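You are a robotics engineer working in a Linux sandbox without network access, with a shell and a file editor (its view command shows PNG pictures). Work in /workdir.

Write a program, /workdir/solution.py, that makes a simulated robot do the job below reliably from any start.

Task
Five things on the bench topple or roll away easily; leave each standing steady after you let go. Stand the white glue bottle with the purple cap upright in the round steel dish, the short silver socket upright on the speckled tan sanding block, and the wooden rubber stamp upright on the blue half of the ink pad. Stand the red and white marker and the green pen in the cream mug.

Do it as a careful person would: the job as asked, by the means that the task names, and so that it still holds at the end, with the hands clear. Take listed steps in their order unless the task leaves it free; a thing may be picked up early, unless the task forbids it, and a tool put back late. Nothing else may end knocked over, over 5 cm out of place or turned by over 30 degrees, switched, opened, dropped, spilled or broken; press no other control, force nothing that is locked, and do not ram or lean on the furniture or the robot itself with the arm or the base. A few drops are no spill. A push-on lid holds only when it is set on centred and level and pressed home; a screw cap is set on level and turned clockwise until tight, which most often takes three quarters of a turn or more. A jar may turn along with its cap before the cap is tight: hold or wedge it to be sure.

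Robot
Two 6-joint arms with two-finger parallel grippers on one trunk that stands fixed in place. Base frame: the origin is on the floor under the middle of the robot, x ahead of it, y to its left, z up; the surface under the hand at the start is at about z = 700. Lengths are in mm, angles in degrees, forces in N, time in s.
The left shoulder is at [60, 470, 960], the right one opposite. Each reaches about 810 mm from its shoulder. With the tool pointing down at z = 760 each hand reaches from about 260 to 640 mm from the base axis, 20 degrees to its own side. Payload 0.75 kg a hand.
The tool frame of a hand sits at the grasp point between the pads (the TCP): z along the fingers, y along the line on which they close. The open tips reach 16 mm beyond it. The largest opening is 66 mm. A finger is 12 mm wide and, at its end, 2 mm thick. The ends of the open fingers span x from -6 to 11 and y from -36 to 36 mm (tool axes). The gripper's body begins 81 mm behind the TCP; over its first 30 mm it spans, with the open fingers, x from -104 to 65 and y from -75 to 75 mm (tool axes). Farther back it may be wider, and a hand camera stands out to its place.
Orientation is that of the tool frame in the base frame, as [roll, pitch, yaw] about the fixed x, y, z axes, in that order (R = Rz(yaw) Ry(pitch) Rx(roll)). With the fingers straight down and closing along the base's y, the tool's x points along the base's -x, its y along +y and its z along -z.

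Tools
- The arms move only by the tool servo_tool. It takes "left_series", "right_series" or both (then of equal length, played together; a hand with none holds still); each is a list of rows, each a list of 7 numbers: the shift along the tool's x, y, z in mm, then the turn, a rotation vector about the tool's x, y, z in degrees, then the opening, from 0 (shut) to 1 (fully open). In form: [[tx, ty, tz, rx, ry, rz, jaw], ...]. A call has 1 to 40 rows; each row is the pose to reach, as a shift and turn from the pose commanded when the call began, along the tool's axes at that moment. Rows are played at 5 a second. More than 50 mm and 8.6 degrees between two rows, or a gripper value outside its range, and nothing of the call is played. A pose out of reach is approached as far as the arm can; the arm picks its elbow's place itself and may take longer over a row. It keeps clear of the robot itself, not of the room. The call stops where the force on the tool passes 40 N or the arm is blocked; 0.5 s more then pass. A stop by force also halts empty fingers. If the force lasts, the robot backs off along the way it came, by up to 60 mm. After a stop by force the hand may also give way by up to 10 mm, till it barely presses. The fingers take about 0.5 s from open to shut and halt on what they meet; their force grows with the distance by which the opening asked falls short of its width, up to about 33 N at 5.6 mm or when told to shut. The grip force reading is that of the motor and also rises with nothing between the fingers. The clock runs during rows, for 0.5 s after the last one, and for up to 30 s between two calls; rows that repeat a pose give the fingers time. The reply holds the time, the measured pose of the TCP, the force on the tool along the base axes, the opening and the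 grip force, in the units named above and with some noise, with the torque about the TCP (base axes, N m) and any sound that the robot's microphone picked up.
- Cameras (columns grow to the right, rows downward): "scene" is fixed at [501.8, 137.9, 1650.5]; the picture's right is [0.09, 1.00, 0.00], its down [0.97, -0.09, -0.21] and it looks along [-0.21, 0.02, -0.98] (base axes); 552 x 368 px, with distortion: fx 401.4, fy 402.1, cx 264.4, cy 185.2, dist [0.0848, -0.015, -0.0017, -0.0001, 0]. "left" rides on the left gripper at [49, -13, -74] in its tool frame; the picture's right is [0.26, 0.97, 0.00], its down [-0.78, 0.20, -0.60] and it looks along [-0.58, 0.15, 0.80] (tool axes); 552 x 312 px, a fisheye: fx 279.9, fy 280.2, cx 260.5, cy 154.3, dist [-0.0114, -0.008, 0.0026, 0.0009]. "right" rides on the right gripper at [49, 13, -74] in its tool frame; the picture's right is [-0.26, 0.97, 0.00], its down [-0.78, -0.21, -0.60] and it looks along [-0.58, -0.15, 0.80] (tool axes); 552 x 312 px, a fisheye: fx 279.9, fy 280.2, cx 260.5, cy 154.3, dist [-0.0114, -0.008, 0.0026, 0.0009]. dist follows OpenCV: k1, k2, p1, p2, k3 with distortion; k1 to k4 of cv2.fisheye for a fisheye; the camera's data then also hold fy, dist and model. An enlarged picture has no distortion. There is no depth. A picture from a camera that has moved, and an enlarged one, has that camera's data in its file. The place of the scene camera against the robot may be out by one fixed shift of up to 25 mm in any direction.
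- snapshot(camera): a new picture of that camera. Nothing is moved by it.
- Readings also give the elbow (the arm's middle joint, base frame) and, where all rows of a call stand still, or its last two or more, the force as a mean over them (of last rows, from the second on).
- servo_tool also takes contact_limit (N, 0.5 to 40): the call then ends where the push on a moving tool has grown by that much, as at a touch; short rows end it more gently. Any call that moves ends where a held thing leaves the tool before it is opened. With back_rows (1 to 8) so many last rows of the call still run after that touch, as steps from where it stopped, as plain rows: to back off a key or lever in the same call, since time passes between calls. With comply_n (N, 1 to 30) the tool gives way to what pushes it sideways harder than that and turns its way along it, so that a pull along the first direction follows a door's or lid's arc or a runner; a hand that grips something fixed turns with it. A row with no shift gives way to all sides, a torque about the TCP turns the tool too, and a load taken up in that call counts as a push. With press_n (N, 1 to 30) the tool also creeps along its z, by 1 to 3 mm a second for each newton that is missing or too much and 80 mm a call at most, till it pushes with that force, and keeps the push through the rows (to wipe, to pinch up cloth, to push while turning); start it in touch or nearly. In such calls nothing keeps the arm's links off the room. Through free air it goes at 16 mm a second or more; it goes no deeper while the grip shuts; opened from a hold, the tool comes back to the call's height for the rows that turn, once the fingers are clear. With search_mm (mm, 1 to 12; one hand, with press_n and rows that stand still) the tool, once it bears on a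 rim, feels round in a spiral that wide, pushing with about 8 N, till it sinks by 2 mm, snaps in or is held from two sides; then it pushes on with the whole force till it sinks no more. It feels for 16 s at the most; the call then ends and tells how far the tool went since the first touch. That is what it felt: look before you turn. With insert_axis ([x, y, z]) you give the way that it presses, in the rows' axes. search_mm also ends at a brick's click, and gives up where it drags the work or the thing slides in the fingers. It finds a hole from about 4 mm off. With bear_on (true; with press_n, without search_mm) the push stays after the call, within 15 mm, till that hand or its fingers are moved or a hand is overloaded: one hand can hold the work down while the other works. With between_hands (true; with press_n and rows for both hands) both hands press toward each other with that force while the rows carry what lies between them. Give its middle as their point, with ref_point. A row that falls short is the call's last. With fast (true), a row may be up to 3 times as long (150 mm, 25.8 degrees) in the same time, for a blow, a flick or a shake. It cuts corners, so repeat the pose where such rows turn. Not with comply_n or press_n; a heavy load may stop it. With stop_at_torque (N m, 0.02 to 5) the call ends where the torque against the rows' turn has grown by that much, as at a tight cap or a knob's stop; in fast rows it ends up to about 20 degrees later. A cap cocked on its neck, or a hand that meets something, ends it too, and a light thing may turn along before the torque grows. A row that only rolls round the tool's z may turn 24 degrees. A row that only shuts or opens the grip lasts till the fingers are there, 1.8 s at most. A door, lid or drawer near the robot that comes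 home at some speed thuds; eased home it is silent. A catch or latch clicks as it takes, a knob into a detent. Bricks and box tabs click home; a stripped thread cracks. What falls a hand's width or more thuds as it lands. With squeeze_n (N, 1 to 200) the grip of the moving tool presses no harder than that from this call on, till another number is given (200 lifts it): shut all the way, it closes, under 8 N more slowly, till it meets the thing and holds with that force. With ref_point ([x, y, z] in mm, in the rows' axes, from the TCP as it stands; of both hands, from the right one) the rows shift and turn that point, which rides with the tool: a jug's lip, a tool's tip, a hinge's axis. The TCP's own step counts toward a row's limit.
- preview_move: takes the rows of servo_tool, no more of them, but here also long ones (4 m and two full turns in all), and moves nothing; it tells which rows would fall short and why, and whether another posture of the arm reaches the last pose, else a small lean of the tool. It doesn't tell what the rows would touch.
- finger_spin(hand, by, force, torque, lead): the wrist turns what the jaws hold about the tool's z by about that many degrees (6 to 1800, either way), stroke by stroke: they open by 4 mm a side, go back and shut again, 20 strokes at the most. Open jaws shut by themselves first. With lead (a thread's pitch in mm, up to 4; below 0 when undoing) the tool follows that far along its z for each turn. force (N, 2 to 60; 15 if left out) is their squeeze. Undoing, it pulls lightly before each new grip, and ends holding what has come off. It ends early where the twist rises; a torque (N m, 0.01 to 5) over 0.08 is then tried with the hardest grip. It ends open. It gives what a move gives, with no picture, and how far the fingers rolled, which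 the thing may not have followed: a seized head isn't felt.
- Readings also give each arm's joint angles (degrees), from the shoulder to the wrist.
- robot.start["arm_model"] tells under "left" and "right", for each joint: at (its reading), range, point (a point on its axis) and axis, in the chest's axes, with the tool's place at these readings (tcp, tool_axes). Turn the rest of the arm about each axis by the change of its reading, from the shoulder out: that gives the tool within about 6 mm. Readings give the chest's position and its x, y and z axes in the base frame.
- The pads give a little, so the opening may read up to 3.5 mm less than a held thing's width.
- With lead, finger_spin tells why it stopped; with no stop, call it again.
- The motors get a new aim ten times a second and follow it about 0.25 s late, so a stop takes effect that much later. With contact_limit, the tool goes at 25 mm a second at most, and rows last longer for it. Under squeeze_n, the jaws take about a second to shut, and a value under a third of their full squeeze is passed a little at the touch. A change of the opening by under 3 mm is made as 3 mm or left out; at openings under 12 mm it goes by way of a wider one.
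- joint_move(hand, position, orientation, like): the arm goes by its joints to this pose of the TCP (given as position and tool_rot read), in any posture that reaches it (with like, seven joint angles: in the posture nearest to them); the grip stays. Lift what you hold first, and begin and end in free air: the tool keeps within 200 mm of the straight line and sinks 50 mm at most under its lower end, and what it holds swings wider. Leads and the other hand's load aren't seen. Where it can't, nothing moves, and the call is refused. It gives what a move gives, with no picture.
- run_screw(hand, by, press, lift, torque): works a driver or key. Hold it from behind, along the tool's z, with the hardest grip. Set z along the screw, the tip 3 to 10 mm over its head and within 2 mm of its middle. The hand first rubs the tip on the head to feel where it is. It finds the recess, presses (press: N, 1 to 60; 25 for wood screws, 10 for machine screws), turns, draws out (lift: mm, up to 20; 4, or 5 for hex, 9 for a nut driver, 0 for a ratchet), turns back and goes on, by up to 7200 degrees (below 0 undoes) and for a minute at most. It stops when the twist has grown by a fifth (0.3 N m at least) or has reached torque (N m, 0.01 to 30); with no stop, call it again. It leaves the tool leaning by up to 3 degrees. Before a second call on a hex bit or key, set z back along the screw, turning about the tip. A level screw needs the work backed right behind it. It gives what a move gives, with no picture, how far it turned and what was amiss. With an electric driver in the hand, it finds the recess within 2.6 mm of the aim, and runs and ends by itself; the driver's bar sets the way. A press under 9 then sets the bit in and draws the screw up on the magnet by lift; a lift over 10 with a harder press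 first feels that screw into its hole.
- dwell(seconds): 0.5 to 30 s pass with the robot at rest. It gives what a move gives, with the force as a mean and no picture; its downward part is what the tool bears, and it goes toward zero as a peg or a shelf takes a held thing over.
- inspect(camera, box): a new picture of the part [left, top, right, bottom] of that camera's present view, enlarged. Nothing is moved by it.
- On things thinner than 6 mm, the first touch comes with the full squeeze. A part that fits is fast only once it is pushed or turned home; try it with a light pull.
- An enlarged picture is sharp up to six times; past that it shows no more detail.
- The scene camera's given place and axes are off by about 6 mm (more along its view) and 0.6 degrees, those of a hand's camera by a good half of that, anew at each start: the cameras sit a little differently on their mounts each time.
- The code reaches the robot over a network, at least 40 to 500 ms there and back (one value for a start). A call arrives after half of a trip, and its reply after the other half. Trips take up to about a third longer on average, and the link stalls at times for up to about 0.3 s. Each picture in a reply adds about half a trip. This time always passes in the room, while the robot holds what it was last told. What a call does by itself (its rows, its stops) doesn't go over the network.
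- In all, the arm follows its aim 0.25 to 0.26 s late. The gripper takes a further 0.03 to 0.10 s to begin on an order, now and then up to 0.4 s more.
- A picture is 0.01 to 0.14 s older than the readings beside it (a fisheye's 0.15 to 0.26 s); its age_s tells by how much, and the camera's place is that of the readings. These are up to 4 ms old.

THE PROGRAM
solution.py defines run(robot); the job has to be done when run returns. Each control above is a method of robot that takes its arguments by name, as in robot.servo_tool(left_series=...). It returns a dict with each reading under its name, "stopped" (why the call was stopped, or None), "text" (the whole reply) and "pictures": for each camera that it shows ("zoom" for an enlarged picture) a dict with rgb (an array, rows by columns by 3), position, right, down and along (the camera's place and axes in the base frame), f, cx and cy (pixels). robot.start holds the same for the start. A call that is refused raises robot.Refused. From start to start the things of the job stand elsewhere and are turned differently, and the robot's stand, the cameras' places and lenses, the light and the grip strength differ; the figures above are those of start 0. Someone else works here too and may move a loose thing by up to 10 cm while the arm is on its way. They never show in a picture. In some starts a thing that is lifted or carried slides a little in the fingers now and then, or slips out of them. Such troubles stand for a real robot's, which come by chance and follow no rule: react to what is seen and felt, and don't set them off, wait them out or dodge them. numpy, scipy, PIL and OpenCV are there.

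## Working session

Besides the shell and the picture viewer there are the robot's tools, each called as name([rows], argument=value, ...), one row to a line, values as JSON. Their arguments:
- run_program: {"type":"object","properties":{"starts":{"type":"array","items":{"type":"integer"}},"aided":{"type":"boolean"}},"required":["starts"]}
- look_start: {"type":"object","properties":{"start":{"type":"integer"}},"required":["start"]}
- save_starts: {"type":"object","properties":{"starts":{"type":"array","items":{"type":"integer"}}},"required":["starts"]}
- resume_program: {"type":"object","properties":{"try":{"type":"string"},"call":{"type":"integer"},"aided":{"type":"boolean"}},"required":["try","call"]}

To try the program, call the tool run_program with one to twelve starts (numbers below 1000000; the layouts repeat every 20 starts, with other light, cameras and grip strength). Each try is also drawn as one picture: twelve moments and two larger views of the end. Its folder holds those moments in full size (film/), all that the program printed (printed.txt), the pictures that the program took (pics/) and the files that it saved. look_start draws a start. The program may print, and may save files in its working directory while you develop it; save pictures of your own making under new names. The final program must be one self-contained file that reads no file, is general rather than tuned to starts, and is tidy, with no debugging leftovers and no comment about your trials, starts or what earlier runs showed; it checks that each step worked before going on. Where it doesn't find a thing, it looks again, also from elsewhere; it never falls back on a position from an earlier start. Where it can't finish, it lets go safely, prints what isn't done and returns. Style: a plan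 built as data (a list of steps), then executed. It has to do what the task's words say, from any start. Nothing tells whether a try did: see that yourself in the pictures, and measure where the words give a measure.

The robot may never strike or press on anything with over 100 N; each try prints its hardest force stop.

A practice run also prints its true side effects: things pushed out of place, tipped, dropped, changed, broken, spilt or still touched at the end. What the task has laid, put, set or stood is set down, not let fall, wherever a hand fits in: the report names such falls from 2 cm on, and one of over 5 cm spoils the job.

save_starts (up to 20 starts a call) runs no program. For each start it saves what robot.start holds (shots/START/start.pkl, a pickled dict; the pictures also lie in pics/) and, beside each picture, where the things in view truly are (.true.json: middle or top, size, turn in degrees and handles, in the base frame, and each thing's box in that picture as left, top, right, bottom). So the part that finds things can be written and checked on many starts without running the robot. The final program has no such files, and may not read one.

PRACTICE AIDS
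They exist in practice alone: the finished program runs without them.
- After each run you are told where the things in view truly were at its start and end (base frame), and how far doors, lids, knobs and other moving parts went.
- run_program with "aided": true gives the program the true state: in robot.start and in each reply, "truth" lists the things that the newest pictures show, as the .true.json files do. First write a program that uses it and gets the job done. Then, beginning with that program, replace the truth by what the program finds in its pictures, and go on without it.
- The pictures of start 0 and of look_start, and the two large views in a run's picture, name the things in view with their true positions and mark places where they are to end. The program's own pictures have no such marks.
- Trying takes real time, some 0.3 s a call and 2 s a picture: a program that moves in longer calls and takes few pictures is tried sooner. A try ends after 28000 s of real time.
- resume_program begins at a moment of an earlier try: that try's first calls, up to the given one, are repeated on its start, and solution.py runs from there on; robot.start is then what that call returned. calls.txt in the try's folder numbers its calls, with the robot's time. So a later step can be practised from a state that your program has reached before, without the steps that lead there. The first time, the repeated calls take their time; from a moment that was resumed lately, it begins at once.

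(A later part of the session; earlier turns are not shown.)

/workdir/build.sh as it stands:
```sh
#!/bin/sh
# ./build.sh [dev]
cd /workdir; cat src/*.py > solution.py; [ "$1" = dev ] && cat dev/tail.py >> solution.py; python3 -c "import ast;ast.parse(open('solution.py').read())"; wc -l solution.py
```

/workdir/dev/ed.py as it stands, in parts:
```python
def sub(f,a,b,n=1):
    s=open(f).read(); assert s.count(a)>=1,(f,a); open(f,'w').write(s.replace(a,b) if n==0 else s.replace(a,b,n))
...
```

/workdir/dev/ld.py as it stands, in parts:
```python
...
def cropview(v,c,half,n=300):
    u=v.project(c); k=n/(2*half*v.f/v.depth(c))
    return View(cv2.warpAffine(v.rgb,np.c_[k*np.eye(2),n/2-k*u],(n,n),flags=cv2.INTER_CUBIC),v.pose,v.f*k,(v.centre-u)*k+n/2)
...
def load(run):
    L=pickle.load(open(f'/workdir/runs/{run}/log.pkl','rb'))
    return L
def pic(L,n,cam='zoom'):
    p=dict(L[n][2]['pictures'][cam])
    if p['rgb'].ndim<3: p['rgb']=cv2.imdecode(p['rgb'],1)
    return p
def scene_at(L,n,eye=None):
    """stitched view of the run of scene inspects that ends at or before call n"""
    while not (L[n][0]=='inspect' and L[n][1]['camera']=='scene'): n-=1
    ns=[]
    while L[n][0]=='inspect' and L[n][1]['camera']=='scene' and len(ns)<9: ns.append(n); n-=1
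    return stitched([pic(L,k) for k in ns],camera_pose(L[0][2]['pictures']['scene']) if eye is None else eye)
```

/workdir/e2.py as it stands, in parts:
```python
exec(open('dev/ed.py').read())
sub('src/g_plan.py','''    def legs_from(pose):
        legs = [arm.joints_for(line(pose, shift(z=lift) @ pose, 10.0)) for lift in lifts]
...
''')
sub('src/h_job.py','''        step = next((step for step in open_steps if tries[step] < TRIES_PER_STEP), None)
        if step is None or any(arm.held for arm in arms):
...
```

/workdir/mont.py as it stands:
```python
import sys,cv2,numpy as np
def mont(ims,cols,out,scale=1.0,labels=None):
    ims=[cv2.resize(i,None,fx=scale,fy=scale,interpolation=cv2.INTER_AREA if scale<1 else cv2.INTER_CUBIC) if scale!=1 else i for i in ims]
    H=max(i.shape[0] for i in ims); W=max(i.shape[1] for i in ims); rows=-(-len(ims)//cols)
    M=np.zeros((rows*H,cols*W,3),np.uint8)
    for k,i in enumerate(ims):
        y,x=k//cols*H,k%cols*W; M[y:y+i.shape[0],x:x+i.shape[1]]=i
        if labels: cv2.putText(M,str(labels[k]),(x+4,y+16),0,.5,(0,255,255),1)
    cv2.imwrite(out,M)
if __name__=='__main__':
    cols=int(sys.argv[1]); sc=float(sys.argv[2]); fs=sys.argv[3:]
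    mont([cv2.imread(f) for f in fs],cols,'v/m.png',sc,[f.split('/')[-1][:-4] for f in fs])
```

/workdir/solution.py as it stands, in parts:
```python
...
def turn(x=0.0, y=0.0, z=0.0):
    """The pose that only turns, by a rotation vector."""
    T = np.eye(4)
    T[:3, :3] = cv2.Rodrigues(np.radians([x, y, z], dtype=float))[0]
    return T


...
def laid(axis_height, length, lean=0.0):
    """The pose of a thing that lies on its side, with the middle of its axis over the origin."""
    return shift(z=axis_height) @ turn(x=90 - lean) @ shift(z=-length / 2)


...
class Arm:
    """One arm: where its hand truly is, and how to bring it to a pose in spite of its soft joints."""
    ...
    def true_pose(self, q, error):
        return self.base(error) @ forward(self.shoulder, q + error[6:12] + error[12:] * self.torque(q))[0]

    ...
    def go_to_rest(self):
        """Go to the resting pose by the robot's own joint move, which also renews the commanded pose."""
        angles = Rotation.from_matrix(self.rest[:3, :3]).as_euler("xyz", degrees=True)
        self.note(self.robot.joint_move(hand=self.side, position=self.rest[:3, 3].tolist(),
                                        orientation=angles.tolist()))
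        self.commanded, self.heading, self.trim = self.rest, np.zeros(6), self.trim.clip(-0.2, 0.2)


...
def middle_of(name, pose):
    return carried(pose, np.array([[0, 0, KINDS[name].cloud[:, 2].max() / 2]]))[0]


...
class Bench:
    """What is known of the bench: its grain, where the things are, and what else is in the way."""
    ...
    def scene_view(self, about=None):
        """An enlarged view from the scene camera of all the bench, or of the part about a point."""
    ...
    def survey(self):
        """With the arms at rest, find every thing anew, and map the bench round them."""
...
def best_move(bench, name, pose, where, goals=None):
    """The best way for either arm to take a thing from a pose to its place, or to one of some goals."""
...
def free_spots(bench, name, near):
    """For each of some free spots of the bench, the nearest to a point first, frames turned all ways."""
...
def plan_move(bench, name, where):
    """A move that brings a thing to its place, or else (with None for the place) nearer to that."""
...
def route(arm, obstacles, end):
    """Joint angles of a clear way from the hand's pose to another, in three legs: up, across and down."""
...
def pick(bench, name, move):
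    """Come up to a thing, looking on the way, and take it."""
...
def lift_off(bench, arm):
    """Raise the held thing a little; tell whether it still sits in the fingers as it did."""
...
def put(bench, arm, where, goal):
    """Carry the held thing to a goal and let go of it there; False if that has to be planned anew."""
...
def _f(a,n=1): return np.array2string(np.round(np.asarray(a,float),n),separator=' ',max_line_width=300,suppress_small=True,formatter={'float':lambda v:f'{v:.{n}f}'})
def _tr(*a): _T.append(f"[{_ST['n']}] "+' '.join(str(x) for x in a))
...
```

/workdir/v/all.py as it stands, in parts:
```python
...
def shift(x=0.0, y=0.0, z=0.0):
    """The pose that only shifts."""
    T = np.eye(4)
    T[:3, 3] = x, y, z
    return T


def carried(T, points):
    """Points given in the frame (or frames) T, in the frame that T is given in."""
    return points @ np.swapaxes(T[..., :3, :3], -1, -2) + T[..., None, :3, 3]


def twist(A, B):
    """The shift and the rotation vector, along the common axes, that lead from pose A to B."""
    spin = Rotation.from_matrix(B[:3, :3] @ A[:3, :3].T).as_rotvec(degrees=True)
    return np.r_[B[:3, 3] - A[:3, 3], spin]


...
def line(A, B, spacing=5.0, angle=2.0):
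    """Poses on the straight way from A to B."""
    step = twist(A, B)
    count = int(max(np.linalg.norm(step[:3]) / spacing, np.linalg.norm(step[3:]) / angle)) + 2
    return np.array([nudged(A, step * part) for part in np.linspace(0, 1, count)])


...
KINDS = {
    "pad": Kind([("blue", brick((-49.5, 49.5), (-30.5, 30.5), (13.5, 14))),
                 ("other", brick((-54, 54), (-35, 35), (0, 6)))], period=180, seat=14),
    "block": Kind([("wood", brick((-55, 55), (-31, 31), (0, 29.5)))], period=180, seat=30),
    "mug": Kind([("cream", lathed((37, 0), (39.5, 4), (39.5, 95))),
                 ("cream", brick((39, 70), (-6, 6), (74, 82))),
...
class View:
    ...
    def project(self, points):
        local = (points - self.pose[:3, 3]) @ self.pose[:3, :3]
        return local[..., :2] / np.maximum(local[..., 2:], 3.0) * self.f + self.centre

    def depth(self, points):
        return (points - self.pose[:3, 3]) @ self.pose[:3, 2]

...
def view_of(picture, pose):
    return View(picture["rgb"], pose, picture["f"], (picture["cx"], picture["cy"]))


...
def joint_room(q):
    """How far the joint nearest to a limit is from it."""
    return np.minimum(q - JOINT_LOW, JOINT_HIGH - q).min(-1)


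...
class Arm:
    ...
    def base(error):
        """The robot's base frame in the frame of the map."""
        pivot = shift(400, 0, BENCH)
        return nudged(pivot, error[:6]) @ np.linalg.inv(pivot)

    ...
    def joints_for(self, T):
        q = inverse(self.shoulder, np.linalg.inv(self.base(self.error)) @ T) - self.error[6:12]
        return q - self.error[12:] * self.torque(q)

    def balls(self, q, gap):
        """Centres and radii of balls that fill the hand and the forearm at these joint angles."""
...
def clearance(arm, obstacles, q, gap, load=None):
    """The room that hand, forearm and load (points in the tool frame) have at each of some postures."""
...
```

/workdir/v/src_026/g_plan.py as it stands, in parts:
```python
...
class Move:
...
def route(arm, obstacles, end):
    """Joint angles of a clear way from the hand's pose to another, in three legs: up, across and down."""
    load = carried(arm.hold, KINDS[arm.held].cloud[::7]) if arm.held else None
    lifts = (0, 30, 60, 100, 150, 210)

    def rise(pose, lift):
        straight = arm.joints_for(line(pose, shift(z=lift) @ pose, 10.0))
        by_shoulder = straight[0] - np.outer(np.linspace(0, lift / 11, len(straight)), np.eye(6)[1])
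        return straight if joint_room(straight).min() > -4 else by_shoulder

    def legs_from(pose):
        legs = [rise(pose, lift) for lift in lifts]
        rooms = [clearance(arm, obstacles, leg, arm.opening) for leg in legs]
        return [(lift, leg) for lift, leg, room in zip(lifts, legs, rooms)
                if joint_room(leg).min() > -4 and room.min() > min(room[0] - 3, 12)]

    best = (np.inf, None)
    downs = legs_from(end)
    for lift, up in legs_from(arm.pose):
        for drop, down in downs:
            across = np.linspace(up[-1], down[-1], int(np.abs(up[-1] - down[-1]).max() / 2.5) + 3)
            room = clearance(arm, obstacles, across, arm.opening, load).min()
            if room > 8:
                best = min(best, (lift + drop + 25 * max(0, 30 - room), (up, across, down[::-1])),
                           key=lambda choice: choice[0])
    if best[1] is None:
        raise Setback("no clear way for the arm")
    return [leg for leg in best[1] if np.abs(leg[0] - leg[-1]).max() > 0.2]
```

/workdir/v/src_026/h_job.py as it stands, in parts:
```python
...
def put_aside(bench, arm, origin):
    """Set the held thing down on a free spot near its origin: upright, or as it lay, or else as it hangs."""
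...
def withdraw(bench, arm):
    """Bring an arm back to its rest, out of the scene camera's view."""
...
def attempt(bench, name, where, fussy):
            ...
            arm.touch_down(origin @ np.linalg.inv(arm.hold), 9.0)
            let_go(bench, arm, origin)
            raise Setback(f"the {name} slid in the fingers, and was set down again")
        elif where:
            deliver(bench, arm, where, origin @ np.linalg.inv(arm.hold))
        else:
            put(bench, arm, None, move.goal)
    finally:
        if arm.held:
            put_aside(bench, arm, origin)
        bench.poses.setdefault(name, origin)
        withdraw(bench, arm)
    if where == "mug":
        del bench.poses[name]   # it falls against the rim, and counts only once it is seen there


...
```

View /workdir/runs/026_start79/film.png

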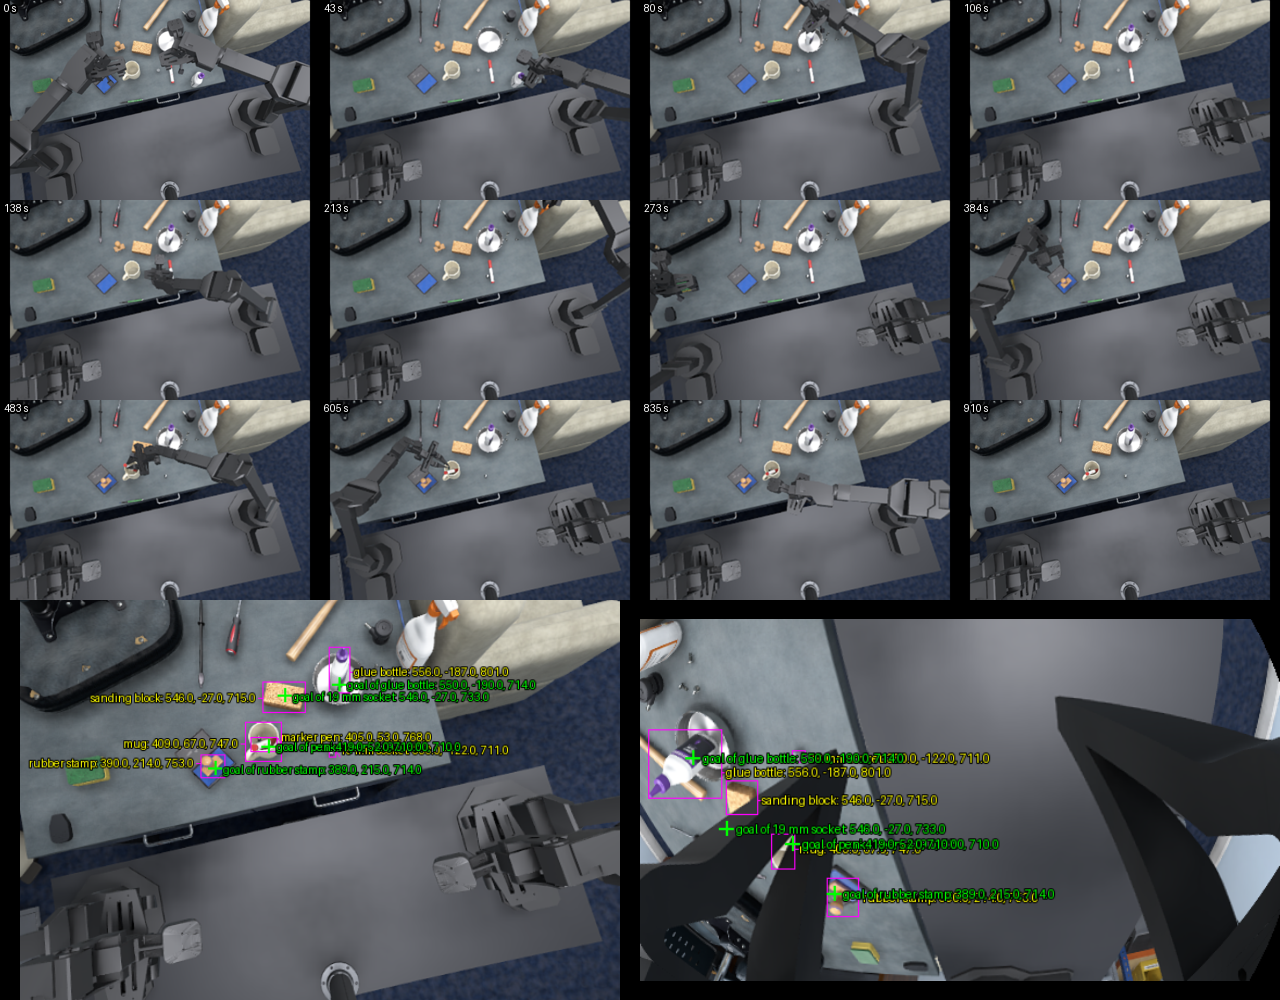

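```bash
cd /workdir && grep -n "plan_move\|EXC\|HOLD\|STOPPED" runs/026_start79/trace.txt | cut -c1-200; awk -F'[][]' '$2>=50 && $2<=115' runs/026_start79/trace.txt | grep -v "scene None\|scene True" | cut -c1-220
```

```text
2:[9] plan_move bottle->dish right cost 0.2 tilt 14>14 q [38 -2 140 4 29 -10] [30 39 71 -1 56 5]
61:[58] plan_move socket->block right cost 1.6 tilt 34>34 q [60 48 89 -46 44 113] [43 56 64 -7 26 17]
93:[75] STOPPED stopped in row 6 (right hand): the held thing left the tool; the commanded pose is now the measured one
95:[75] follow EXC Setback('the socket slipped out of the fingers')
151:[131] plan_move stamp->pad left cost 1.4 tilt 34>34 q [-40 54 67 30 30 -47] [-29 46 81 -19 81 150]
204:[180] plan_move marker->mug right cost 2.0 tilt 23>-50 q [57 36 115 -44 26 107] [61 46 78 -63 25 -92]
266:[236] plan_move pen->mug left cost 4.2 tilt 25>-58 q [-46 35 119 -55 28 96] [-30 51 73 -59 76 -57]
[50] follow r p40 at [58 -281 1077] miss [0.1 -1.5 0.4] dq [-0.21 -0.28 0.10 0.20 0.18 -0.18] h [1 -1 1 -1 1 1] gap 66.0 F [1 12 7]
[58] survey pad[393 211 707] block[548 -31 715] mug[423 48 748] dish[551 -194 721] stamp[583 96 738] marker[380 -164 709] pen[263 98 705] socket[402 -94 714] bottle[559 -193 802]
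[58] plan_move socket->block right cost 1.6 tilt 34>34 q [60 48 89 -46 44 113] [43 56 64 -7 26 17]
[59] set_fingers 48 -> 47.9
[61] follow r p40 at [351 -79 800] miss [-1.4 1.0 0.0] dq [0.13 -0.10 0.11 0.15 -0.23 -0.43] h [-1 1 -1 -1 -1 1] gap 47.9 F [-8 -14 5]
[62] believe True [2.1 -0.8 1.5 -0.6 -0.5 -0.3] sd [0.4 0.5 0.5] lens [-6.1 -2.8 5.3]
[62] verdict socket hand True score 0.88 shown 1.00 d [-0.1 0.2 0.0]
[63] follow r p12 at [374 -86 766] miss [-0.7 0.2 -0.2] dq [0.15 0.10 -0.10 -0.05 0.26 0.19] h [-1 1 -1 -1 -1 1] gap 47.9 F [-8 -13 6]
[64] believe True [0.0 -0.0 -0.2 -0.1 0.0 -0.1] sd [0.4 0.5 0.5] lens [-6.1 -2.8 5.3]
[64] verdict socket hand True score 0.75 shown 1.00 d [0.1 -0.1 0.0]
[66] follow r p12 at [390 -90 744] miss [1.0 0.7 0.7] dq [-0.04 -0.00 -0.10 -0.20 -0.06 0.31] h [-1 1 -1 -1 -1 1] gap 47.9 F [-7 -10 7]
[67] believe True [0.4 1.6 1.2 -0.3 0.5 -0.4] sd [0.4 0.8 0.5] lens [-6.1 -2.8 5.3]
[67] verdict socket hand True score 0.68 shown 1.00 d [-0.2 -0.1 0.0]
[68] follow r p12 at [401 -94 725] miss [-0.7 -0.4 0.1] dq [-0.02 -0.20 0.34 0.01 -0.30 0.27] h [-1 1 -1 -1 -1 1] gap 47.9 F [-9 -13 8]
[69] believe True [-0.4 -0.7 -0.8 0.2 -0.4 0.5] sd [1.1 3.2 2.1] lens [-6.1 -2.8 5.3]
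[69] verdict socket hand True score 0.55 shown 1.00 d [0.4 -0.0 0.0]
[70] set_fingers 15 -> 24.7
[71] set_fingers 0.0 -> 24.7
[72] follow r p12 touch at [402 -92 739] miss [0.1 -0.1 -0.1] dq [-0.08 0.07 -0.29 0.62 0.25 -0.56] h [-1 -1 1 1 1 -1] gap 24.7 F [8 14 -12]
[73] believe True [-0.4 -0.4 -0.3 0.1 -0.0 -0.0] sd [0.8 0.9 1.0] lens [-6.1 -2.8 5.3]
[75] STOPPED stopped in row 6 (right hand): the held thing left the tool; the commanded pose is now the measured one
[75] felt [-0.0 4.7 -0.9] z 769.5
[75] follow EXC Setback('the socket slipped out of the fingers')
[76] set_fingers 20.0 -> 20.1
[77] follow r p40 at [400 -98 784] miss [-2.1 -4.1 -15.7] dq [-0.02 1.69 0.36 -0.47 -0.65 0.39] h [-1 -1 1 1 1 -1] gap 20.1 F [8 13 -10]
[79] follow r p40 at [60 -282 1074] miss [1.8 -1.6 -2.9] dq [-1.71 0.53 0.22 1.14 0.52 -2.57] h [1 -1 1 1 1 -1] gap 20.1 F [-1 11 7]
[87] spot socket 0.32 0.95 [356 -139 714] z1.00
[87] survey pad[393 211 707] block[548 -31 715] mug[423 48 748] dish[551 -194 721] stamp[583 96 738] marker[380 -164 709] pen[263 98 705] bottle[559 -193 802]
[88] follow r p40 at [471 -131 954] miss [-1.6 1.7 2.7] dq [0.42 -0.33 0.01 -0.49 0.02 0.06] h [-1 1 -1 1 -1 -1] gap 20.1 F [-16 -11 -2]
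[89] believe True [1.6 -0.2 -1.5 0.4 -0.1 0.0] sd [0.7 0.6 0.6] lens [-6.1 -2.8 5.3]
[89] spot socket 0.34 1.00 [833 442 714] z1.00
[90] follow r p40 at [486 -98 951] miss [1.4 3.3 -0.3] dq [0.16 0.90 -1.52 -0.00 0.79 -0.20] h [1 1 -1 -1 1 1] gap 20.1 F [-6 -5 2]
[91] believe True [-0.1 -0.3 0.1 0.1 -0.0 -0.0] sd [0.7 0.6 0.6] lens [-6.1 -2.8 5.3]
[91] spot socket 0.32 1.00 [830 435 714] z1.00
[92] follow r p40 at [335 -100 953] miss [1.1 1.2 2.3] dq [-0.10 0.03 -0.46 0.20 0.21 -0.27] h [1 -1 1 -1 -1 1] gap 20.1 F [13 15 0]
[93] believe True [0.2 -0.6 0.2 -0.0 -0.1 0.1] sd [0.5 0.4 0.6] lens [-6.1 -2.8 5.3]
[93] spot socket 0.39 1.00 [866 434 714] z1.00
[94] follow r p40 at [445 -251 950] miss [1.0 -1.6 -0.7] dq [-0.20 -0.09 0.31 -0.12 -0.47 0.28] h [-1 -1 1 -1 -1 1] gap 20.1 F [15 10 1]
[95] believe True [0.2 1.0 -0.6 -0.2 -0.0 0.0] sd [0.5 0.8 0.5] lens [-6.1 -2.8 5.3]
[95] spot socket 0.17 0.51 [878 7 714] z1.00
[96] follow r p40 at [353 -214 976] miss [-1.5 0.5 0.6] dq [0.05 -0.30 0.28 0.31 -0.20 -0.18] h [1 -1 -1 1 1 1] gap 20.1 F [0 -1 -10]
[97] believe True [-0.2 0.2 0.7 -0.2 -0.1 0.1] sd [0.4 0.8 0.3] lens [-6.1 -2.8 5.3]
[97] spot socket 0.31 0.99 [357 -138 714] z1.00
[98] follow r p40 at [220 -40 978] miss [0.7 0.6 2.6] dq [-0.15 -0.13 -0.30 0.22 0.14 -0.34] h [1 1 -1 1 1 -1] gap 20.1 F [-6 -18 -3]
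[99] believe True [-0.5 -1.1 1.1 0.1 0.0 -0.0] sd [0.7 0.5 0.7] lens [-6.1 -2.8 5.3]
[99] spot socket 0.28 1.00 [522 -149 728] z1.00
[100] follow r p40 at [219 -243 973] miss [-0.2 -1.9 -1.6] dq [-0.09 -0.06 0.37 -0.15 -0.06 -0.04] h [-1 -1 1 -1 -1 -1] gap 20.1 F [8 13 3]
[101] believe True [0.2 1.0 -0.2 -0.0 -0.0 -0.0] sd [0.8 0.5 0.7] lens [-6.1 -2.8 5.3]
[101] spot socket 0.24 1.00 [694 353 714] z1.00
[102] follow r p40 at [503 -385 1036] miss [-1.3 0.4 1.3] dq [0.07 -0.28 0.16 0.03 0.07 0.08] h [-1 1 -1 -1 1 1] gap 20.1 F [-11 -1 -2]
[103] follow r p40 at [505 -385 977] miss [0.7 0.3 1.9] dq [0.08 0.05 -0.44 -0.13 0.34 0.44] h [-1 1 1 -1 -1 1] gap 20.1 F [3 -1 6]
[104] believe True [-0.0 1.2 -0.8 -0.1 0.1 -0.0] sd [2.0 3.9 1.0] lens [-6.1 -2.8 5.3]
[104] spot socket 0.37 1.00 [573 -317 714] z1.00
[105] set_fingers 40.1 -> 40.0
[106] follow r p12 touch at [506 -385 1034] miss [2.1 -0.6 0.4] dq [-0.07 0.13 -0.27 -0.13 -0.25 0.30] h [-1 -1 -1 -1 1 1] gap 40.0 F [-2 0 -9]
[107] follow r p40 at [58 -280 1075] miss [-1.1 0.9 -0.7] dq [0.20 0.24 -0.02 0.10 -0.12 0.21] h [1 -1 1 -1 1 -1] gap 40.0 F [0 11 8]
[110] follow l p40 at [484 98 949] miss [-0.2 -3.2 -2.3] dq [-0.20 0.50 -0.39 -0.19 -0.14 -0.12] h [1 1 -1 -1 -1 1] gap 66.0 F [-7 4 2]
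[111] believe True [6.2 -2.6 0.7 -0.5 1.3 -0.5] sd [0.7 0.6 0.5] lens [4.4 1.0 -5.1]
[111] spot socket 0.35 1.00 [545 -70 744] z1.00
[112] follow l p40 at [334 102 951] miss [-0.3 0.6 0.2] dq [0.18 0.01 -0.10 -0.42 0.35 0.25] h [-1 -1 1 1 -1 -1] gap 66.0 F [12 -14 2]
[113] believe True [-0.2 -0.6 -0.6 -0.1 -0.0 0.0] sd [0.6 0.5 0.6] lens [4.4 1.0 -5.2]
[113] spot socket 0.44 1.00 [521 -334 714] z1.00
[114] follow l p40 at [444 251 949] miss [0.4 1.3 -1.7] dq [-0.08 0.05 0.29 0.68 -0.36 -0.42] h [1 -1 1 1 -1 -1] gap 66.0 F [14 -10 -0]
[115] believe True [0.3 0.2 0.8 0.0 0.1 -0.0] sd [0.6 0.7 0.6] lens [4.4 1.0 -5.1]
[115] spot socket 0.35 1.00 [810 157 714] z1.00
```

```bash
cd /workdir && cat > t91.py <<'E'
exec(open('dev/ld.py').read())
S=pickle.load(open('v/s77.pkl','rb')); arm,obs,end=S['arm'],S['obs'],S['end']; b=S['bench']
print('base',twist(np.eye(4),arm.base(arm.error)))
load_=carried(arm.hold,KINDS[arm.held].cloud[::7])
for lift in (0,30,60,100,150,210):
    leg=arm.joints_for(line(arm.pose,shift(z=lift)@arm.pose,10.))
    print(lift,joint_room(leg).min().round(1),clearance(arm,obs,leg,arm.opening).round(0),clearance(arm,obs,leg,arm.opening,load_).round(0)[-1])
q=arm.joints_for(shift(z=60)@arm.pose); c,r=arm.balls(q,arm.opening); d,i=obs.query(c); k=np.argmin(d-r); print(k,c[k],r[k],obs.data[i[k]])
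print(arm.pose)
E
python3 t91.py
```

```text
base [-15.65  -4.73  -0.    -0.07   0.49   0.42]
0 24.3 [14. 14.] 14.0
30 24.3 [14. 11.  9.  8.  8.] 8.0
60 24.3 [14. 11.  8.  8.  9. 11. 16. 21.] 21.0
100 24.3 [14. 11.  8.  8.  9. 12. 18. 24. 31. 39. 47. 55.] 46.0
150 24.3 [14. 11.  8.  8.  9. 13. 19. 26. 33. 41. 49. 55. 55. 55. 55. 55. 55.] 55.0
210 24.3 [14. 11.  8.  8. 10. 14. 19. 26. 34. 42. 51. 55. 55. 55. 55. 55. 55. 55. 55. 55. 55. 55. 55.] 55.0
23 [ 285.31 -132.87  872.37] 23.0 [ 312.85 -147.13  840.66]
[[  0.38  -0.92  -0.05 262.78]
 [ -0.92  -0.38   0.12 -78.01]
 [ -0.13  -0.    -0.99 731.56]
 [  0.     0.     0.     1.  ]]
```

```bash
cd /workdir && cat > t92.py <<'E'
exec(open('dev/ld.py').read())
L=load('026_start79'); eye=L[0][2]['eye']
ims=[]
def add(v,c,t,half=35):
    w=cropview(v,np.array(c,float),half,300); im=w.rgb[:,:,::-1].copy(); cv2.putText(im,t,(3,14),0,.5,(0,255,255),1); ims.append(im)
add(scene_at(L,58,eye),(402,-94,714),'scene upright')
add(scene_at(L,87,eye),(354,-126,711),'scene 87')
add(scene_at(L,len(L)-1,eye),(354,-126,711),'scene end')
for n,(c,k,o) in enumerate(L):
    st=o.get('state')
    if st and n>76 and len(ims)<20:
        v=view_of(pic(L,n),st['pose']@st['lens']); P=np.array([354,-126,711.]); u=v.project(P)
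        if 30<u[0]<v.rgb.shape[1]-30 and 30<u[1]<v.rgb.shape[0]-30 and v.depth(P)>40: add(v,P,f'{n} d{v.depth(P):.0f}')
for n in (62,64,67,69):
    st=L[n][2]['state']; add(view_of(pic(L,n),st['pose']@st['lens']),(402,-94,714),str(n))
while len(ims)%6: ims.append(ims[0]*0)
cv2.imwrite('v/m.png',np.vstack([np.hstack(ims[i:i+6]) for i in range(0,len(ims),6)]))
E
python3 t92.py; grep -h -A14 '19 mm socket' shots/0/pics/*scene*.true.json | tr -d ' \n' | cut -c1-600
```

```text
{"time_s":0.0,"things":[{"name":"gluebottle","centre":[369.0,-38.0,787.0],"size":[66.0,42.0,175.0],"yaw":-178.0,"tilt":0,"foot_top_z":[700.0,875.0],"box":[168,209,197,243]},{"name":"screwdish","top":[550.0,10.0,714.0],"size":[94.0,94.0],"yaw":-90.0},{"name":"19mmsocket","centre":[386.0,184.0,714.0],"size":[26.0,23.0,28.0],"yaw":153.0,"tilt":0,"foot_top_z":[700.0,728.0],"box":[277,223,286,232]},{"name":"sandingblock","centre":[600.0,150.0,715.0],"size":[110.0,62.0,30.0],"yaw":-90.0,"tilt":0,"foot_top_z":[700.0,730.0],"box":[250,306,303,341]},{"name":"rubberstamp","centre":[604.0,279.0,739.0],"s
```

View /workdir/v/m.png

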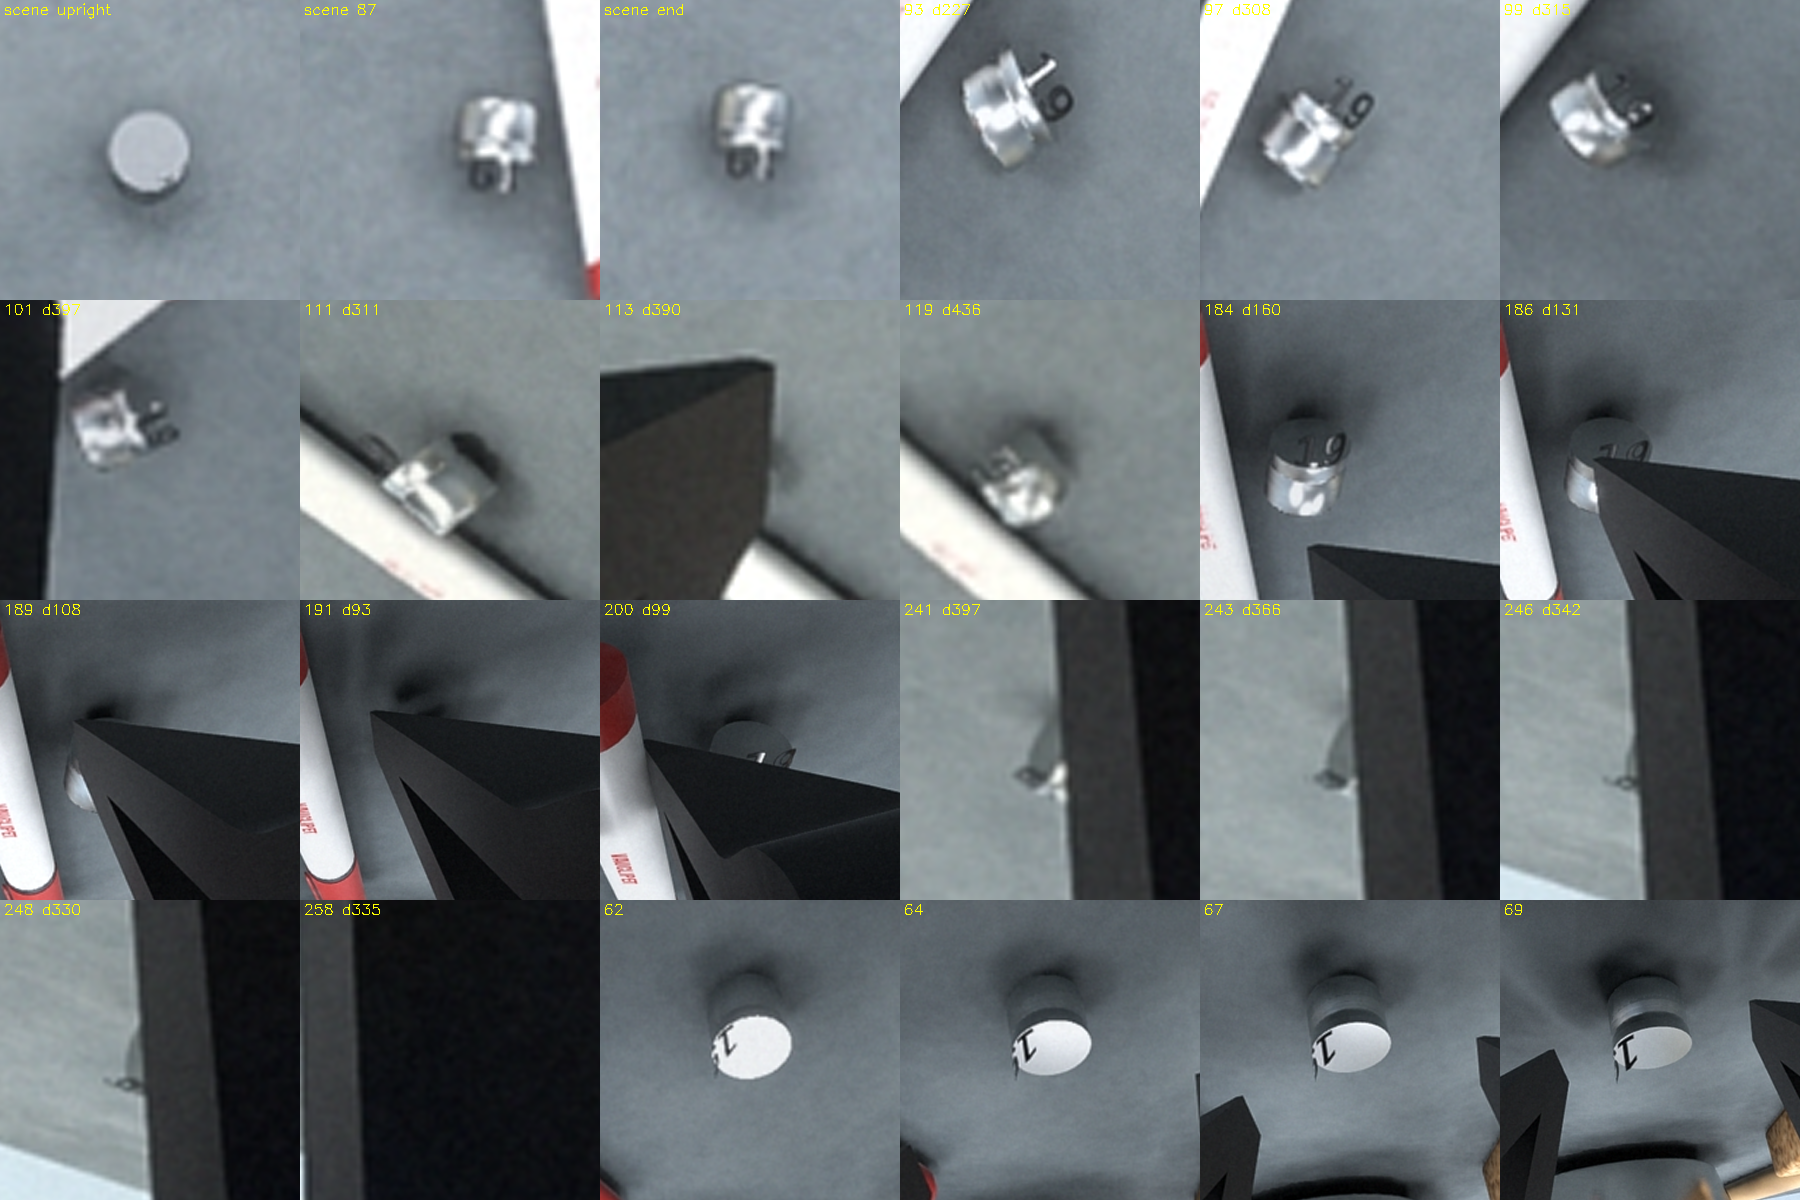

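```bash
cd /workdir && cat dev/ed.py dev/only.py pm.sh tr.sh; grep -h "set_fingers 0.0" runs/026_start*/trace.txt runs/022_start*/trace.txt | awk '{print $NF}' | awk '$1>20&&$1<27.5' | sort -n | tr '\n' ' '; echo; cat > e1.py <<'E'
exec(open('dev/ed.py').read())
sub('src/g_plan.py','''    def legs_from(pose):
        legs = [rise(pose, lift) for lift in lifts]
        rooms = [clearance(arm, obstacles, leg, arm.opening) for leg in legs]
        return [(lift, leg) for lift, leg, room in zip(lifts, legs, rooms)
                if joint_room(leg).min() > -4 and room.min() > min(room[0] - 3, 12)]

    best = (np.inf, None)
    downs = legs_from(end)
    for lift, up in legs_from(arm.pose):
        for drop, down in downs:
''','''    def legs_from(pose):
        for lift in 0, 30, 60, 100, 150, 210:
            leg = rise(pose, lift)
            room = clearance(arm, obstacles, leg, arm.opening)
            if joint_room(leg).min() > -4 and room.min() > min(room[0] - 5, 0):
                yield lift + 40 * max(0, min(room[0] - 3, 12) - room.min()), leg

    best = (np.inf, None)
    downs = list(legs_from(end))
    for up_cost, up in legs_from(arm.pose):
        for down_cost, down in downs:
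''')
sub('src/g_plan.py','''    lifts = (0, 30, 60, 100, 150, 210)
''','')
sub('src/g_plan.py','''(lift + drop + 25 * max(0, 30 - room), (up, across, down[::-1])),''','''(up_cost + down_cost + 25 * max(0, 30 - room), (up, across, down[::-1])),''')
sub('src/h_job.py','''        if arm.held:
            put_aside(bench, arm, origin)
        bench.poses.setdefault(name, origin)
        withdraw(bench, arm)
''','''        for _ in range(2):      # from its rest, an arm has more ways to put a thing down
            if arm.held:
                put_aside(bench, arm, origin)
            bench.poses.setdefault(name, origin)
            withdraw(bench, arm)
            if not arm.held:
                break
''')
E
sed -i "s#'src/#'#" e1.py; cat dev/ed.py | head -3
```

```text
def sub(f,a,b,n=1):
    s=open(f).read(); assert s.count(a)>=1,(f,a); open(f,'w').write(s.replace(a,b) if n==0 else s.replace(a,b,n))
def between(f,a,b,new):
    s=open(f).read(); i=s.index(a); j=s.index(b,i) if b else len(s); open(f,'w').write(s[:i]+new+s[j:])

import sys as _sys
ONLY=("bottle",)
PLAN_=list(PLAN); _done=Bench.is_done
def _is(b,n,w): return _done(b,n,w) or (n not in ONLY and _sys._getframe(1).f_code.co_name in('<listcomp>','run') and 'step' in _sys._getframe(1).f_locals)
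Bench.is_done=_is
#!/bin/sh
# pm.sh prefix : planned moves per run, and sudden falls of things
for d in runs/$1*; do printf "%s: " ${d#runs/}; grep -h "plan_move" $d/trace.txt | awk '{printf "%s%s(%s %s) ", ($3=="EXC"?"!":""), $3, substr($4,1,1), $6}' | sed 's/bottle->dish/B/g; s/socket->block/So/g; s/stamp->pad/St/g; s/marker->mug/M/g; s/pen->mug/P/g'; grep -h TRUTH $d/trace.txt | awk -F'[][ ]+' '{for(i=1;i<=NF;i++) if($i=="->"){ if ($(i-1)-$(i+3)>14) printf "FALL %s ",$0}}'; echo; done
#!/bin/sh
# tr.sh run from to
awk -v a=$2 -v b=$3 '{n=substr($1,2,length($1)-2)+0; if(n>=a&&n<=b)print}' runs/$1/trace.txt | sed 's/ lens \[.*//; s/ sd \[.*//; s/follow //; s/verdict //; s/the force on the tool passed its limit//' | cut -c1-${4:-200}
21.5 21.8 21.9 22.0 22.1 22.1 23.9 24.4 24.5 24.7 24.8 24.8 24.9 25.0 25.1 25.1 25.1 25.2 25.2 25.4 26.9 
def sub(f,a,b,n=1):
    s=open(f).read(); assert s.count(a)>=1,(f,a); open(f,'w').write(s.replace(a,b) if n==0 else s.replace(a,b,n))
def between(f,a,b,new):
```

```bash
cd /workdir && python3 e1.py && cat >> t91.py <<'E'
print([ (np.round(arm.true_pose(l[-1],arm.error)[:3,3]),clearance(arm,obs,l,arm.opening).min().round()) for l in route(arm,obs,end)])
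E
python3 t91.py | tail -1
cat > dev/lay.py <<'E'

# ---- dev: lay the socket down at several places, look at it, stand it up again
KINDS['socket'].lying=(laid(11.5,28),); KINDS['socket'].rests=[np.eye(4),laid(11.5,28)]
_verdict=Bench.verdict
Bench.verdict=lambda b,v,n: (True if n=='socket' and b.poses[n][2,2]<0.9 else _verdict(b,v,n))
def _run(robot):
    rng=np.random.default_rng(int(abs(robot.start['right_position'][1]*10)))
    arms=[Arm(robot,s) for s in('left','right')]
    for arm in sorted(arms,key=lambda a:-abs(a.reading[1,3])): arm.go_to_rest()
    bench=Bench(robot,arms); bench.survey()
    def go(move,where=None):
        arm=move.arm; origin=bench.poses['socket']
        try:
            pick(bench,'socket',move); lift_off(bench,arm)
            put(bench,arm,where,move.goal)
        finally: withdraw(bench,arm)
    for k in range(4):
        pose=bench.poses['socket']; move=None
        while move is None:
            near=pose[:2,3]+rng.normal(0,90,2); near[0]=np.clip(near[0],280,500)
            frames=free_spots(bench,'socket',near)[0]
            if k==3: frames=np.array([bench.poses['block']@shift(rng.uniform(-20,20),0,30)@turn(z=a) for a in range(0,360,30)])
            j=rng.integers(12); frames=np.roll(frames,j,0)[:3]@turn(z=rng.uniform(0,30))
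            if k==3:
                blk=bench.poses.pop('block')
            move=best_move(bench,'socket',pose,None,frames@laid(11.5,28))
            if k==3: bench.poses['block']=blk
        go(move)
        _tr('LAID',_f(middle_of('socket',bench.poses['socket'])),_f(bench.poses['socket'][:3,2],2))
        bench.scene_view(); _LOG[-1][2].update(laid=bench.poses['socket'])
        bench.scene_view(middle_of('socket',bench.poses['socket'])); _LOG[-1][2].update(laid_near=bench.poses['socket'])
    move,where=plan_move(bench,'socket','block'); go(move,where); bench.survey()
E
./build.sh dev; cat dev/lay.py >> solution.py
```

```text
 [  0.     0.     0.     1.  ]]
1812 solution.pyTraceback (most recent call last):
  File "/workdir/e1.py", line 2, in <module>
    sub('g_plan.py','''    def legs_from(pose):
    ~~~^^^^^^^^^^^^^^^^^^^^^^^^^^^^^^^^^^^^^^^^
            legs = [rise(pose, lift) for lift in lifts]
            ^^^^^^^^^^^^^^^^^^^^^^^^^^^^^^^^^^^^^^^^^^^
    ...<18 lines>...
            for down_cost, down in downs:
            ^^^^^^^^^^^^^^^^^^^^^^^^^^^^^
    ''')
    ^^^^
  File "<string>", line 2, in sub
FileNotFoundError: [Errno 2] No such file or directory: 'g_plan.py'
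```

run_program(starts=[0,3], aided=true)

```text
start 0: the program ran to its end; ended at 459 s after 257 calls; force stops 0; side effects: none; picture: runs/027_start0/film.png
truly, at the start (base frame, mm): glue bottle middle [369.0, -38.0, 787.0], turned -178.0 degrees; screw dish top [550.0, 10.0, 714.0], turned -90.0 degrees; 19 mm socket middle [386.0, 184.0, 714.0], turned 153.0 degrees; sanding block middle [600.0, 150.0, 715.0], turned -90.0 degrees; rubber stamp middle [604.0, 279.0, 739.0], turned -121.0 degrees; ink pad top [392.0, 383.0, 714.0], turned -120.0 degrees; marker pen middle [309.0, 90.0, 709.0], turned -107.0 degrees; mug middle [488.0, 170.0, 747.0], turned 0.0 degrees; pen middle [288.0, 251.0, 705.0], turned 99.0 degrees; ink pad middle [423.0, 365.0, 708.0], turned -120.0 degrees; spray bottle trigger middle [544.0, -216.0, 925.0], turned to -0.0 degrees (shut 0.0, open 20.0); steel parts dish middle [550.0, 10.0, 721.0], turned -90.0 degrees; spare plate screw middle [544.0, -92.0, 704.0], turned -70.0 degrees; spray bottle middle [580.0, -210.0, 835.0], turned 10.0 degrees; spare plate screw middle [528.0, -154.0, 704.0], turned 170.0 degrees
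truly, at the end (base frame, mm): glue bottle middle [369.0, -38.0, 787.0], turned -178.0 degrees; screw dish top [550.0, 10.0, 714.0], turned -90.0 degrees; 19 mm socket middle [603.0, 180.0, 744.0], turned 135.0 degrees; sanding block middle [601.0, 150.0, 715.0], turned -90.0 degrees; rubber stamp middle [604.0, 279.0, 739.0], turned -121.0 degrees; ink pad top [392.0, 383.0, 714.0], turned -120.0 degrees; marker pen middle [309.0, 90.0, 709.0], turned -107.0 degrees; mug middle [488.0, 170.0, 747.0], turned 0.0 degrees; pen middle [288.0, 251.0, 705.0], turned 99.0 degrees
truly, parts that move: spray bottle trigger turns from 0 (shut) to 20 (open) degrees: -0 at the start, -0 to -0 on the way, -0 at the end; parts drawer slides from 0 (shut) to 330 (open) mm: 0 at the start, 0 to 0 on the way, 0 at the end; tool drawer slides from 0 (shut) to 330 (open) mm: 0 at the start, 0 to 0 on the way, 0 at the end
calls 257 time 458.2 real 584

start 3: the simulator could not run this start; take another
```

```bash
cd /workdir; sed -i "s#sub('g_plan#sub('src/g_plan#; s#sub('h_job#sub('src/h_job#" e1.py && python3 e1.py && cat >> t91.py <<'E'
print([ (np.round(arm.true_pose(l[-1],arm.error)[:3,3]),clearance(arm,obs,l,arm.opening).min().round()) for l in route(arm,obs,end)])
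E
python3 t91.py | tail -1; ls runs | tail -3; grep "LAID\|set_fingers 0\|touch_down\|TRUTH\|EXC" runs/027_start0/trace.txt | cut -c1-160
```

```text
[(array([263., -78., 882.]), np.float64(8.0)), (array([ 338., -292.,  904.]), np.float64(31.0)), (array([ 338., -292.,  754.]), np.float64(54.0))]
026_start84
027_start0
027_start3
[28] set_fingers 0.0 -> 22.0
[48] touch_down 4.2 after [-4.0 0.8 4.4]
[49] TRUTH 19 mm socket [342 268 717] -> [340 266 711] tilt 90
[55] LAID [356.1 270.8 711.5] [-0.32 0.95 0.00]
[75] set_fingers 0.0 -> 25.1
[97] touch_down 0.1 after [-0.3 0.4 0.2]
[103] LAID [389.6 90.4 711.5] [-0.19 -0.98 0.00]
[124] set_fingers 0.0 -> 25.1
[145] touch_down 0.1 after [-0.2 -0.7 0.2]
[150] LAID [389.8 89.2 711.5] [-1.00 0.06 0.00]
[171] set_fingers 0.0 -> 25.1
[193] touch_down 1.3 after [1.5 0.9 1.4]
[199] LAID [614.2 147.9 741.5] [-0.77 0.64 0.00]
[222] set_fingers 0.0 -> 25.1
[243] touch_down 4.2 after [-3.2 -0.2 4.3]
```

```bash
cd /workdir && ls -la runs/027_start3 | head; tail -3 runs/027_start3/calls.txt 2>/dev/null | cut -c1-150; ls -la --time-style=full-iso runs/027_start3/pics 2>/dev/null | tail -2; ./build.sh; grep -n "while " solution.py; awk 'length>119' solution.py; tail -5 solution.py; ps aux --sort=-%cpu | head -4 | cut -c1-150
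```

```text
total 108
drwxr-xr-x  4 agent agent  4096 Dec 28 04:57 .
drwxr-xr-x 94 agent agent  4096 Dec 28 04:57 ..
drwxr-xr-x  2 agent agent  4096 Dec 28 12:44 .link
drwxr-xr-x  2 agent agent  4096 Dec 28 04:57 pics
-rw-r--r--  1 agent agent     0 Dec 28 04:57 printed.txt
-rw-r--r--  1 agent agent 94085 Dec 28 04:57 solution.py
-rw-r--r-- 1 agent agent    199 1970-01-01 00:00:00.000000000 +0000 010_zoom.json
-rw-r--r-- 1 agent agent 263059 1970-01-01 00:00:00.000000000 +0000 010_zoom.png
1738 solution.py
1101:        all if it lies off the bench, or on something that was there while the thing was elsewhere."""
1724:    while True:
            print(f"{step[0]} to {step[1]}: {setback}")
    for name, where in open_steps:
        print(f"not done: the {name} isn't standing on or in the {where}")
    if not open_steps:
        print("done: all five things stand in their places")
USER       PID %CPU %MEM    VSZ   RSS TTY      STAT START   TIME COMMAND
root         1  0.3  0.3  66120 14048 ?        S<Ll Dec27   3:19 /process_api --firecracker-init --addr 0.0.0.0:2024 --max-ws-buffer-size 32768 --bloc
root      9742  0.1  0.0      0     0 ?        I    12:44   0:00 [kdamond.0]
```

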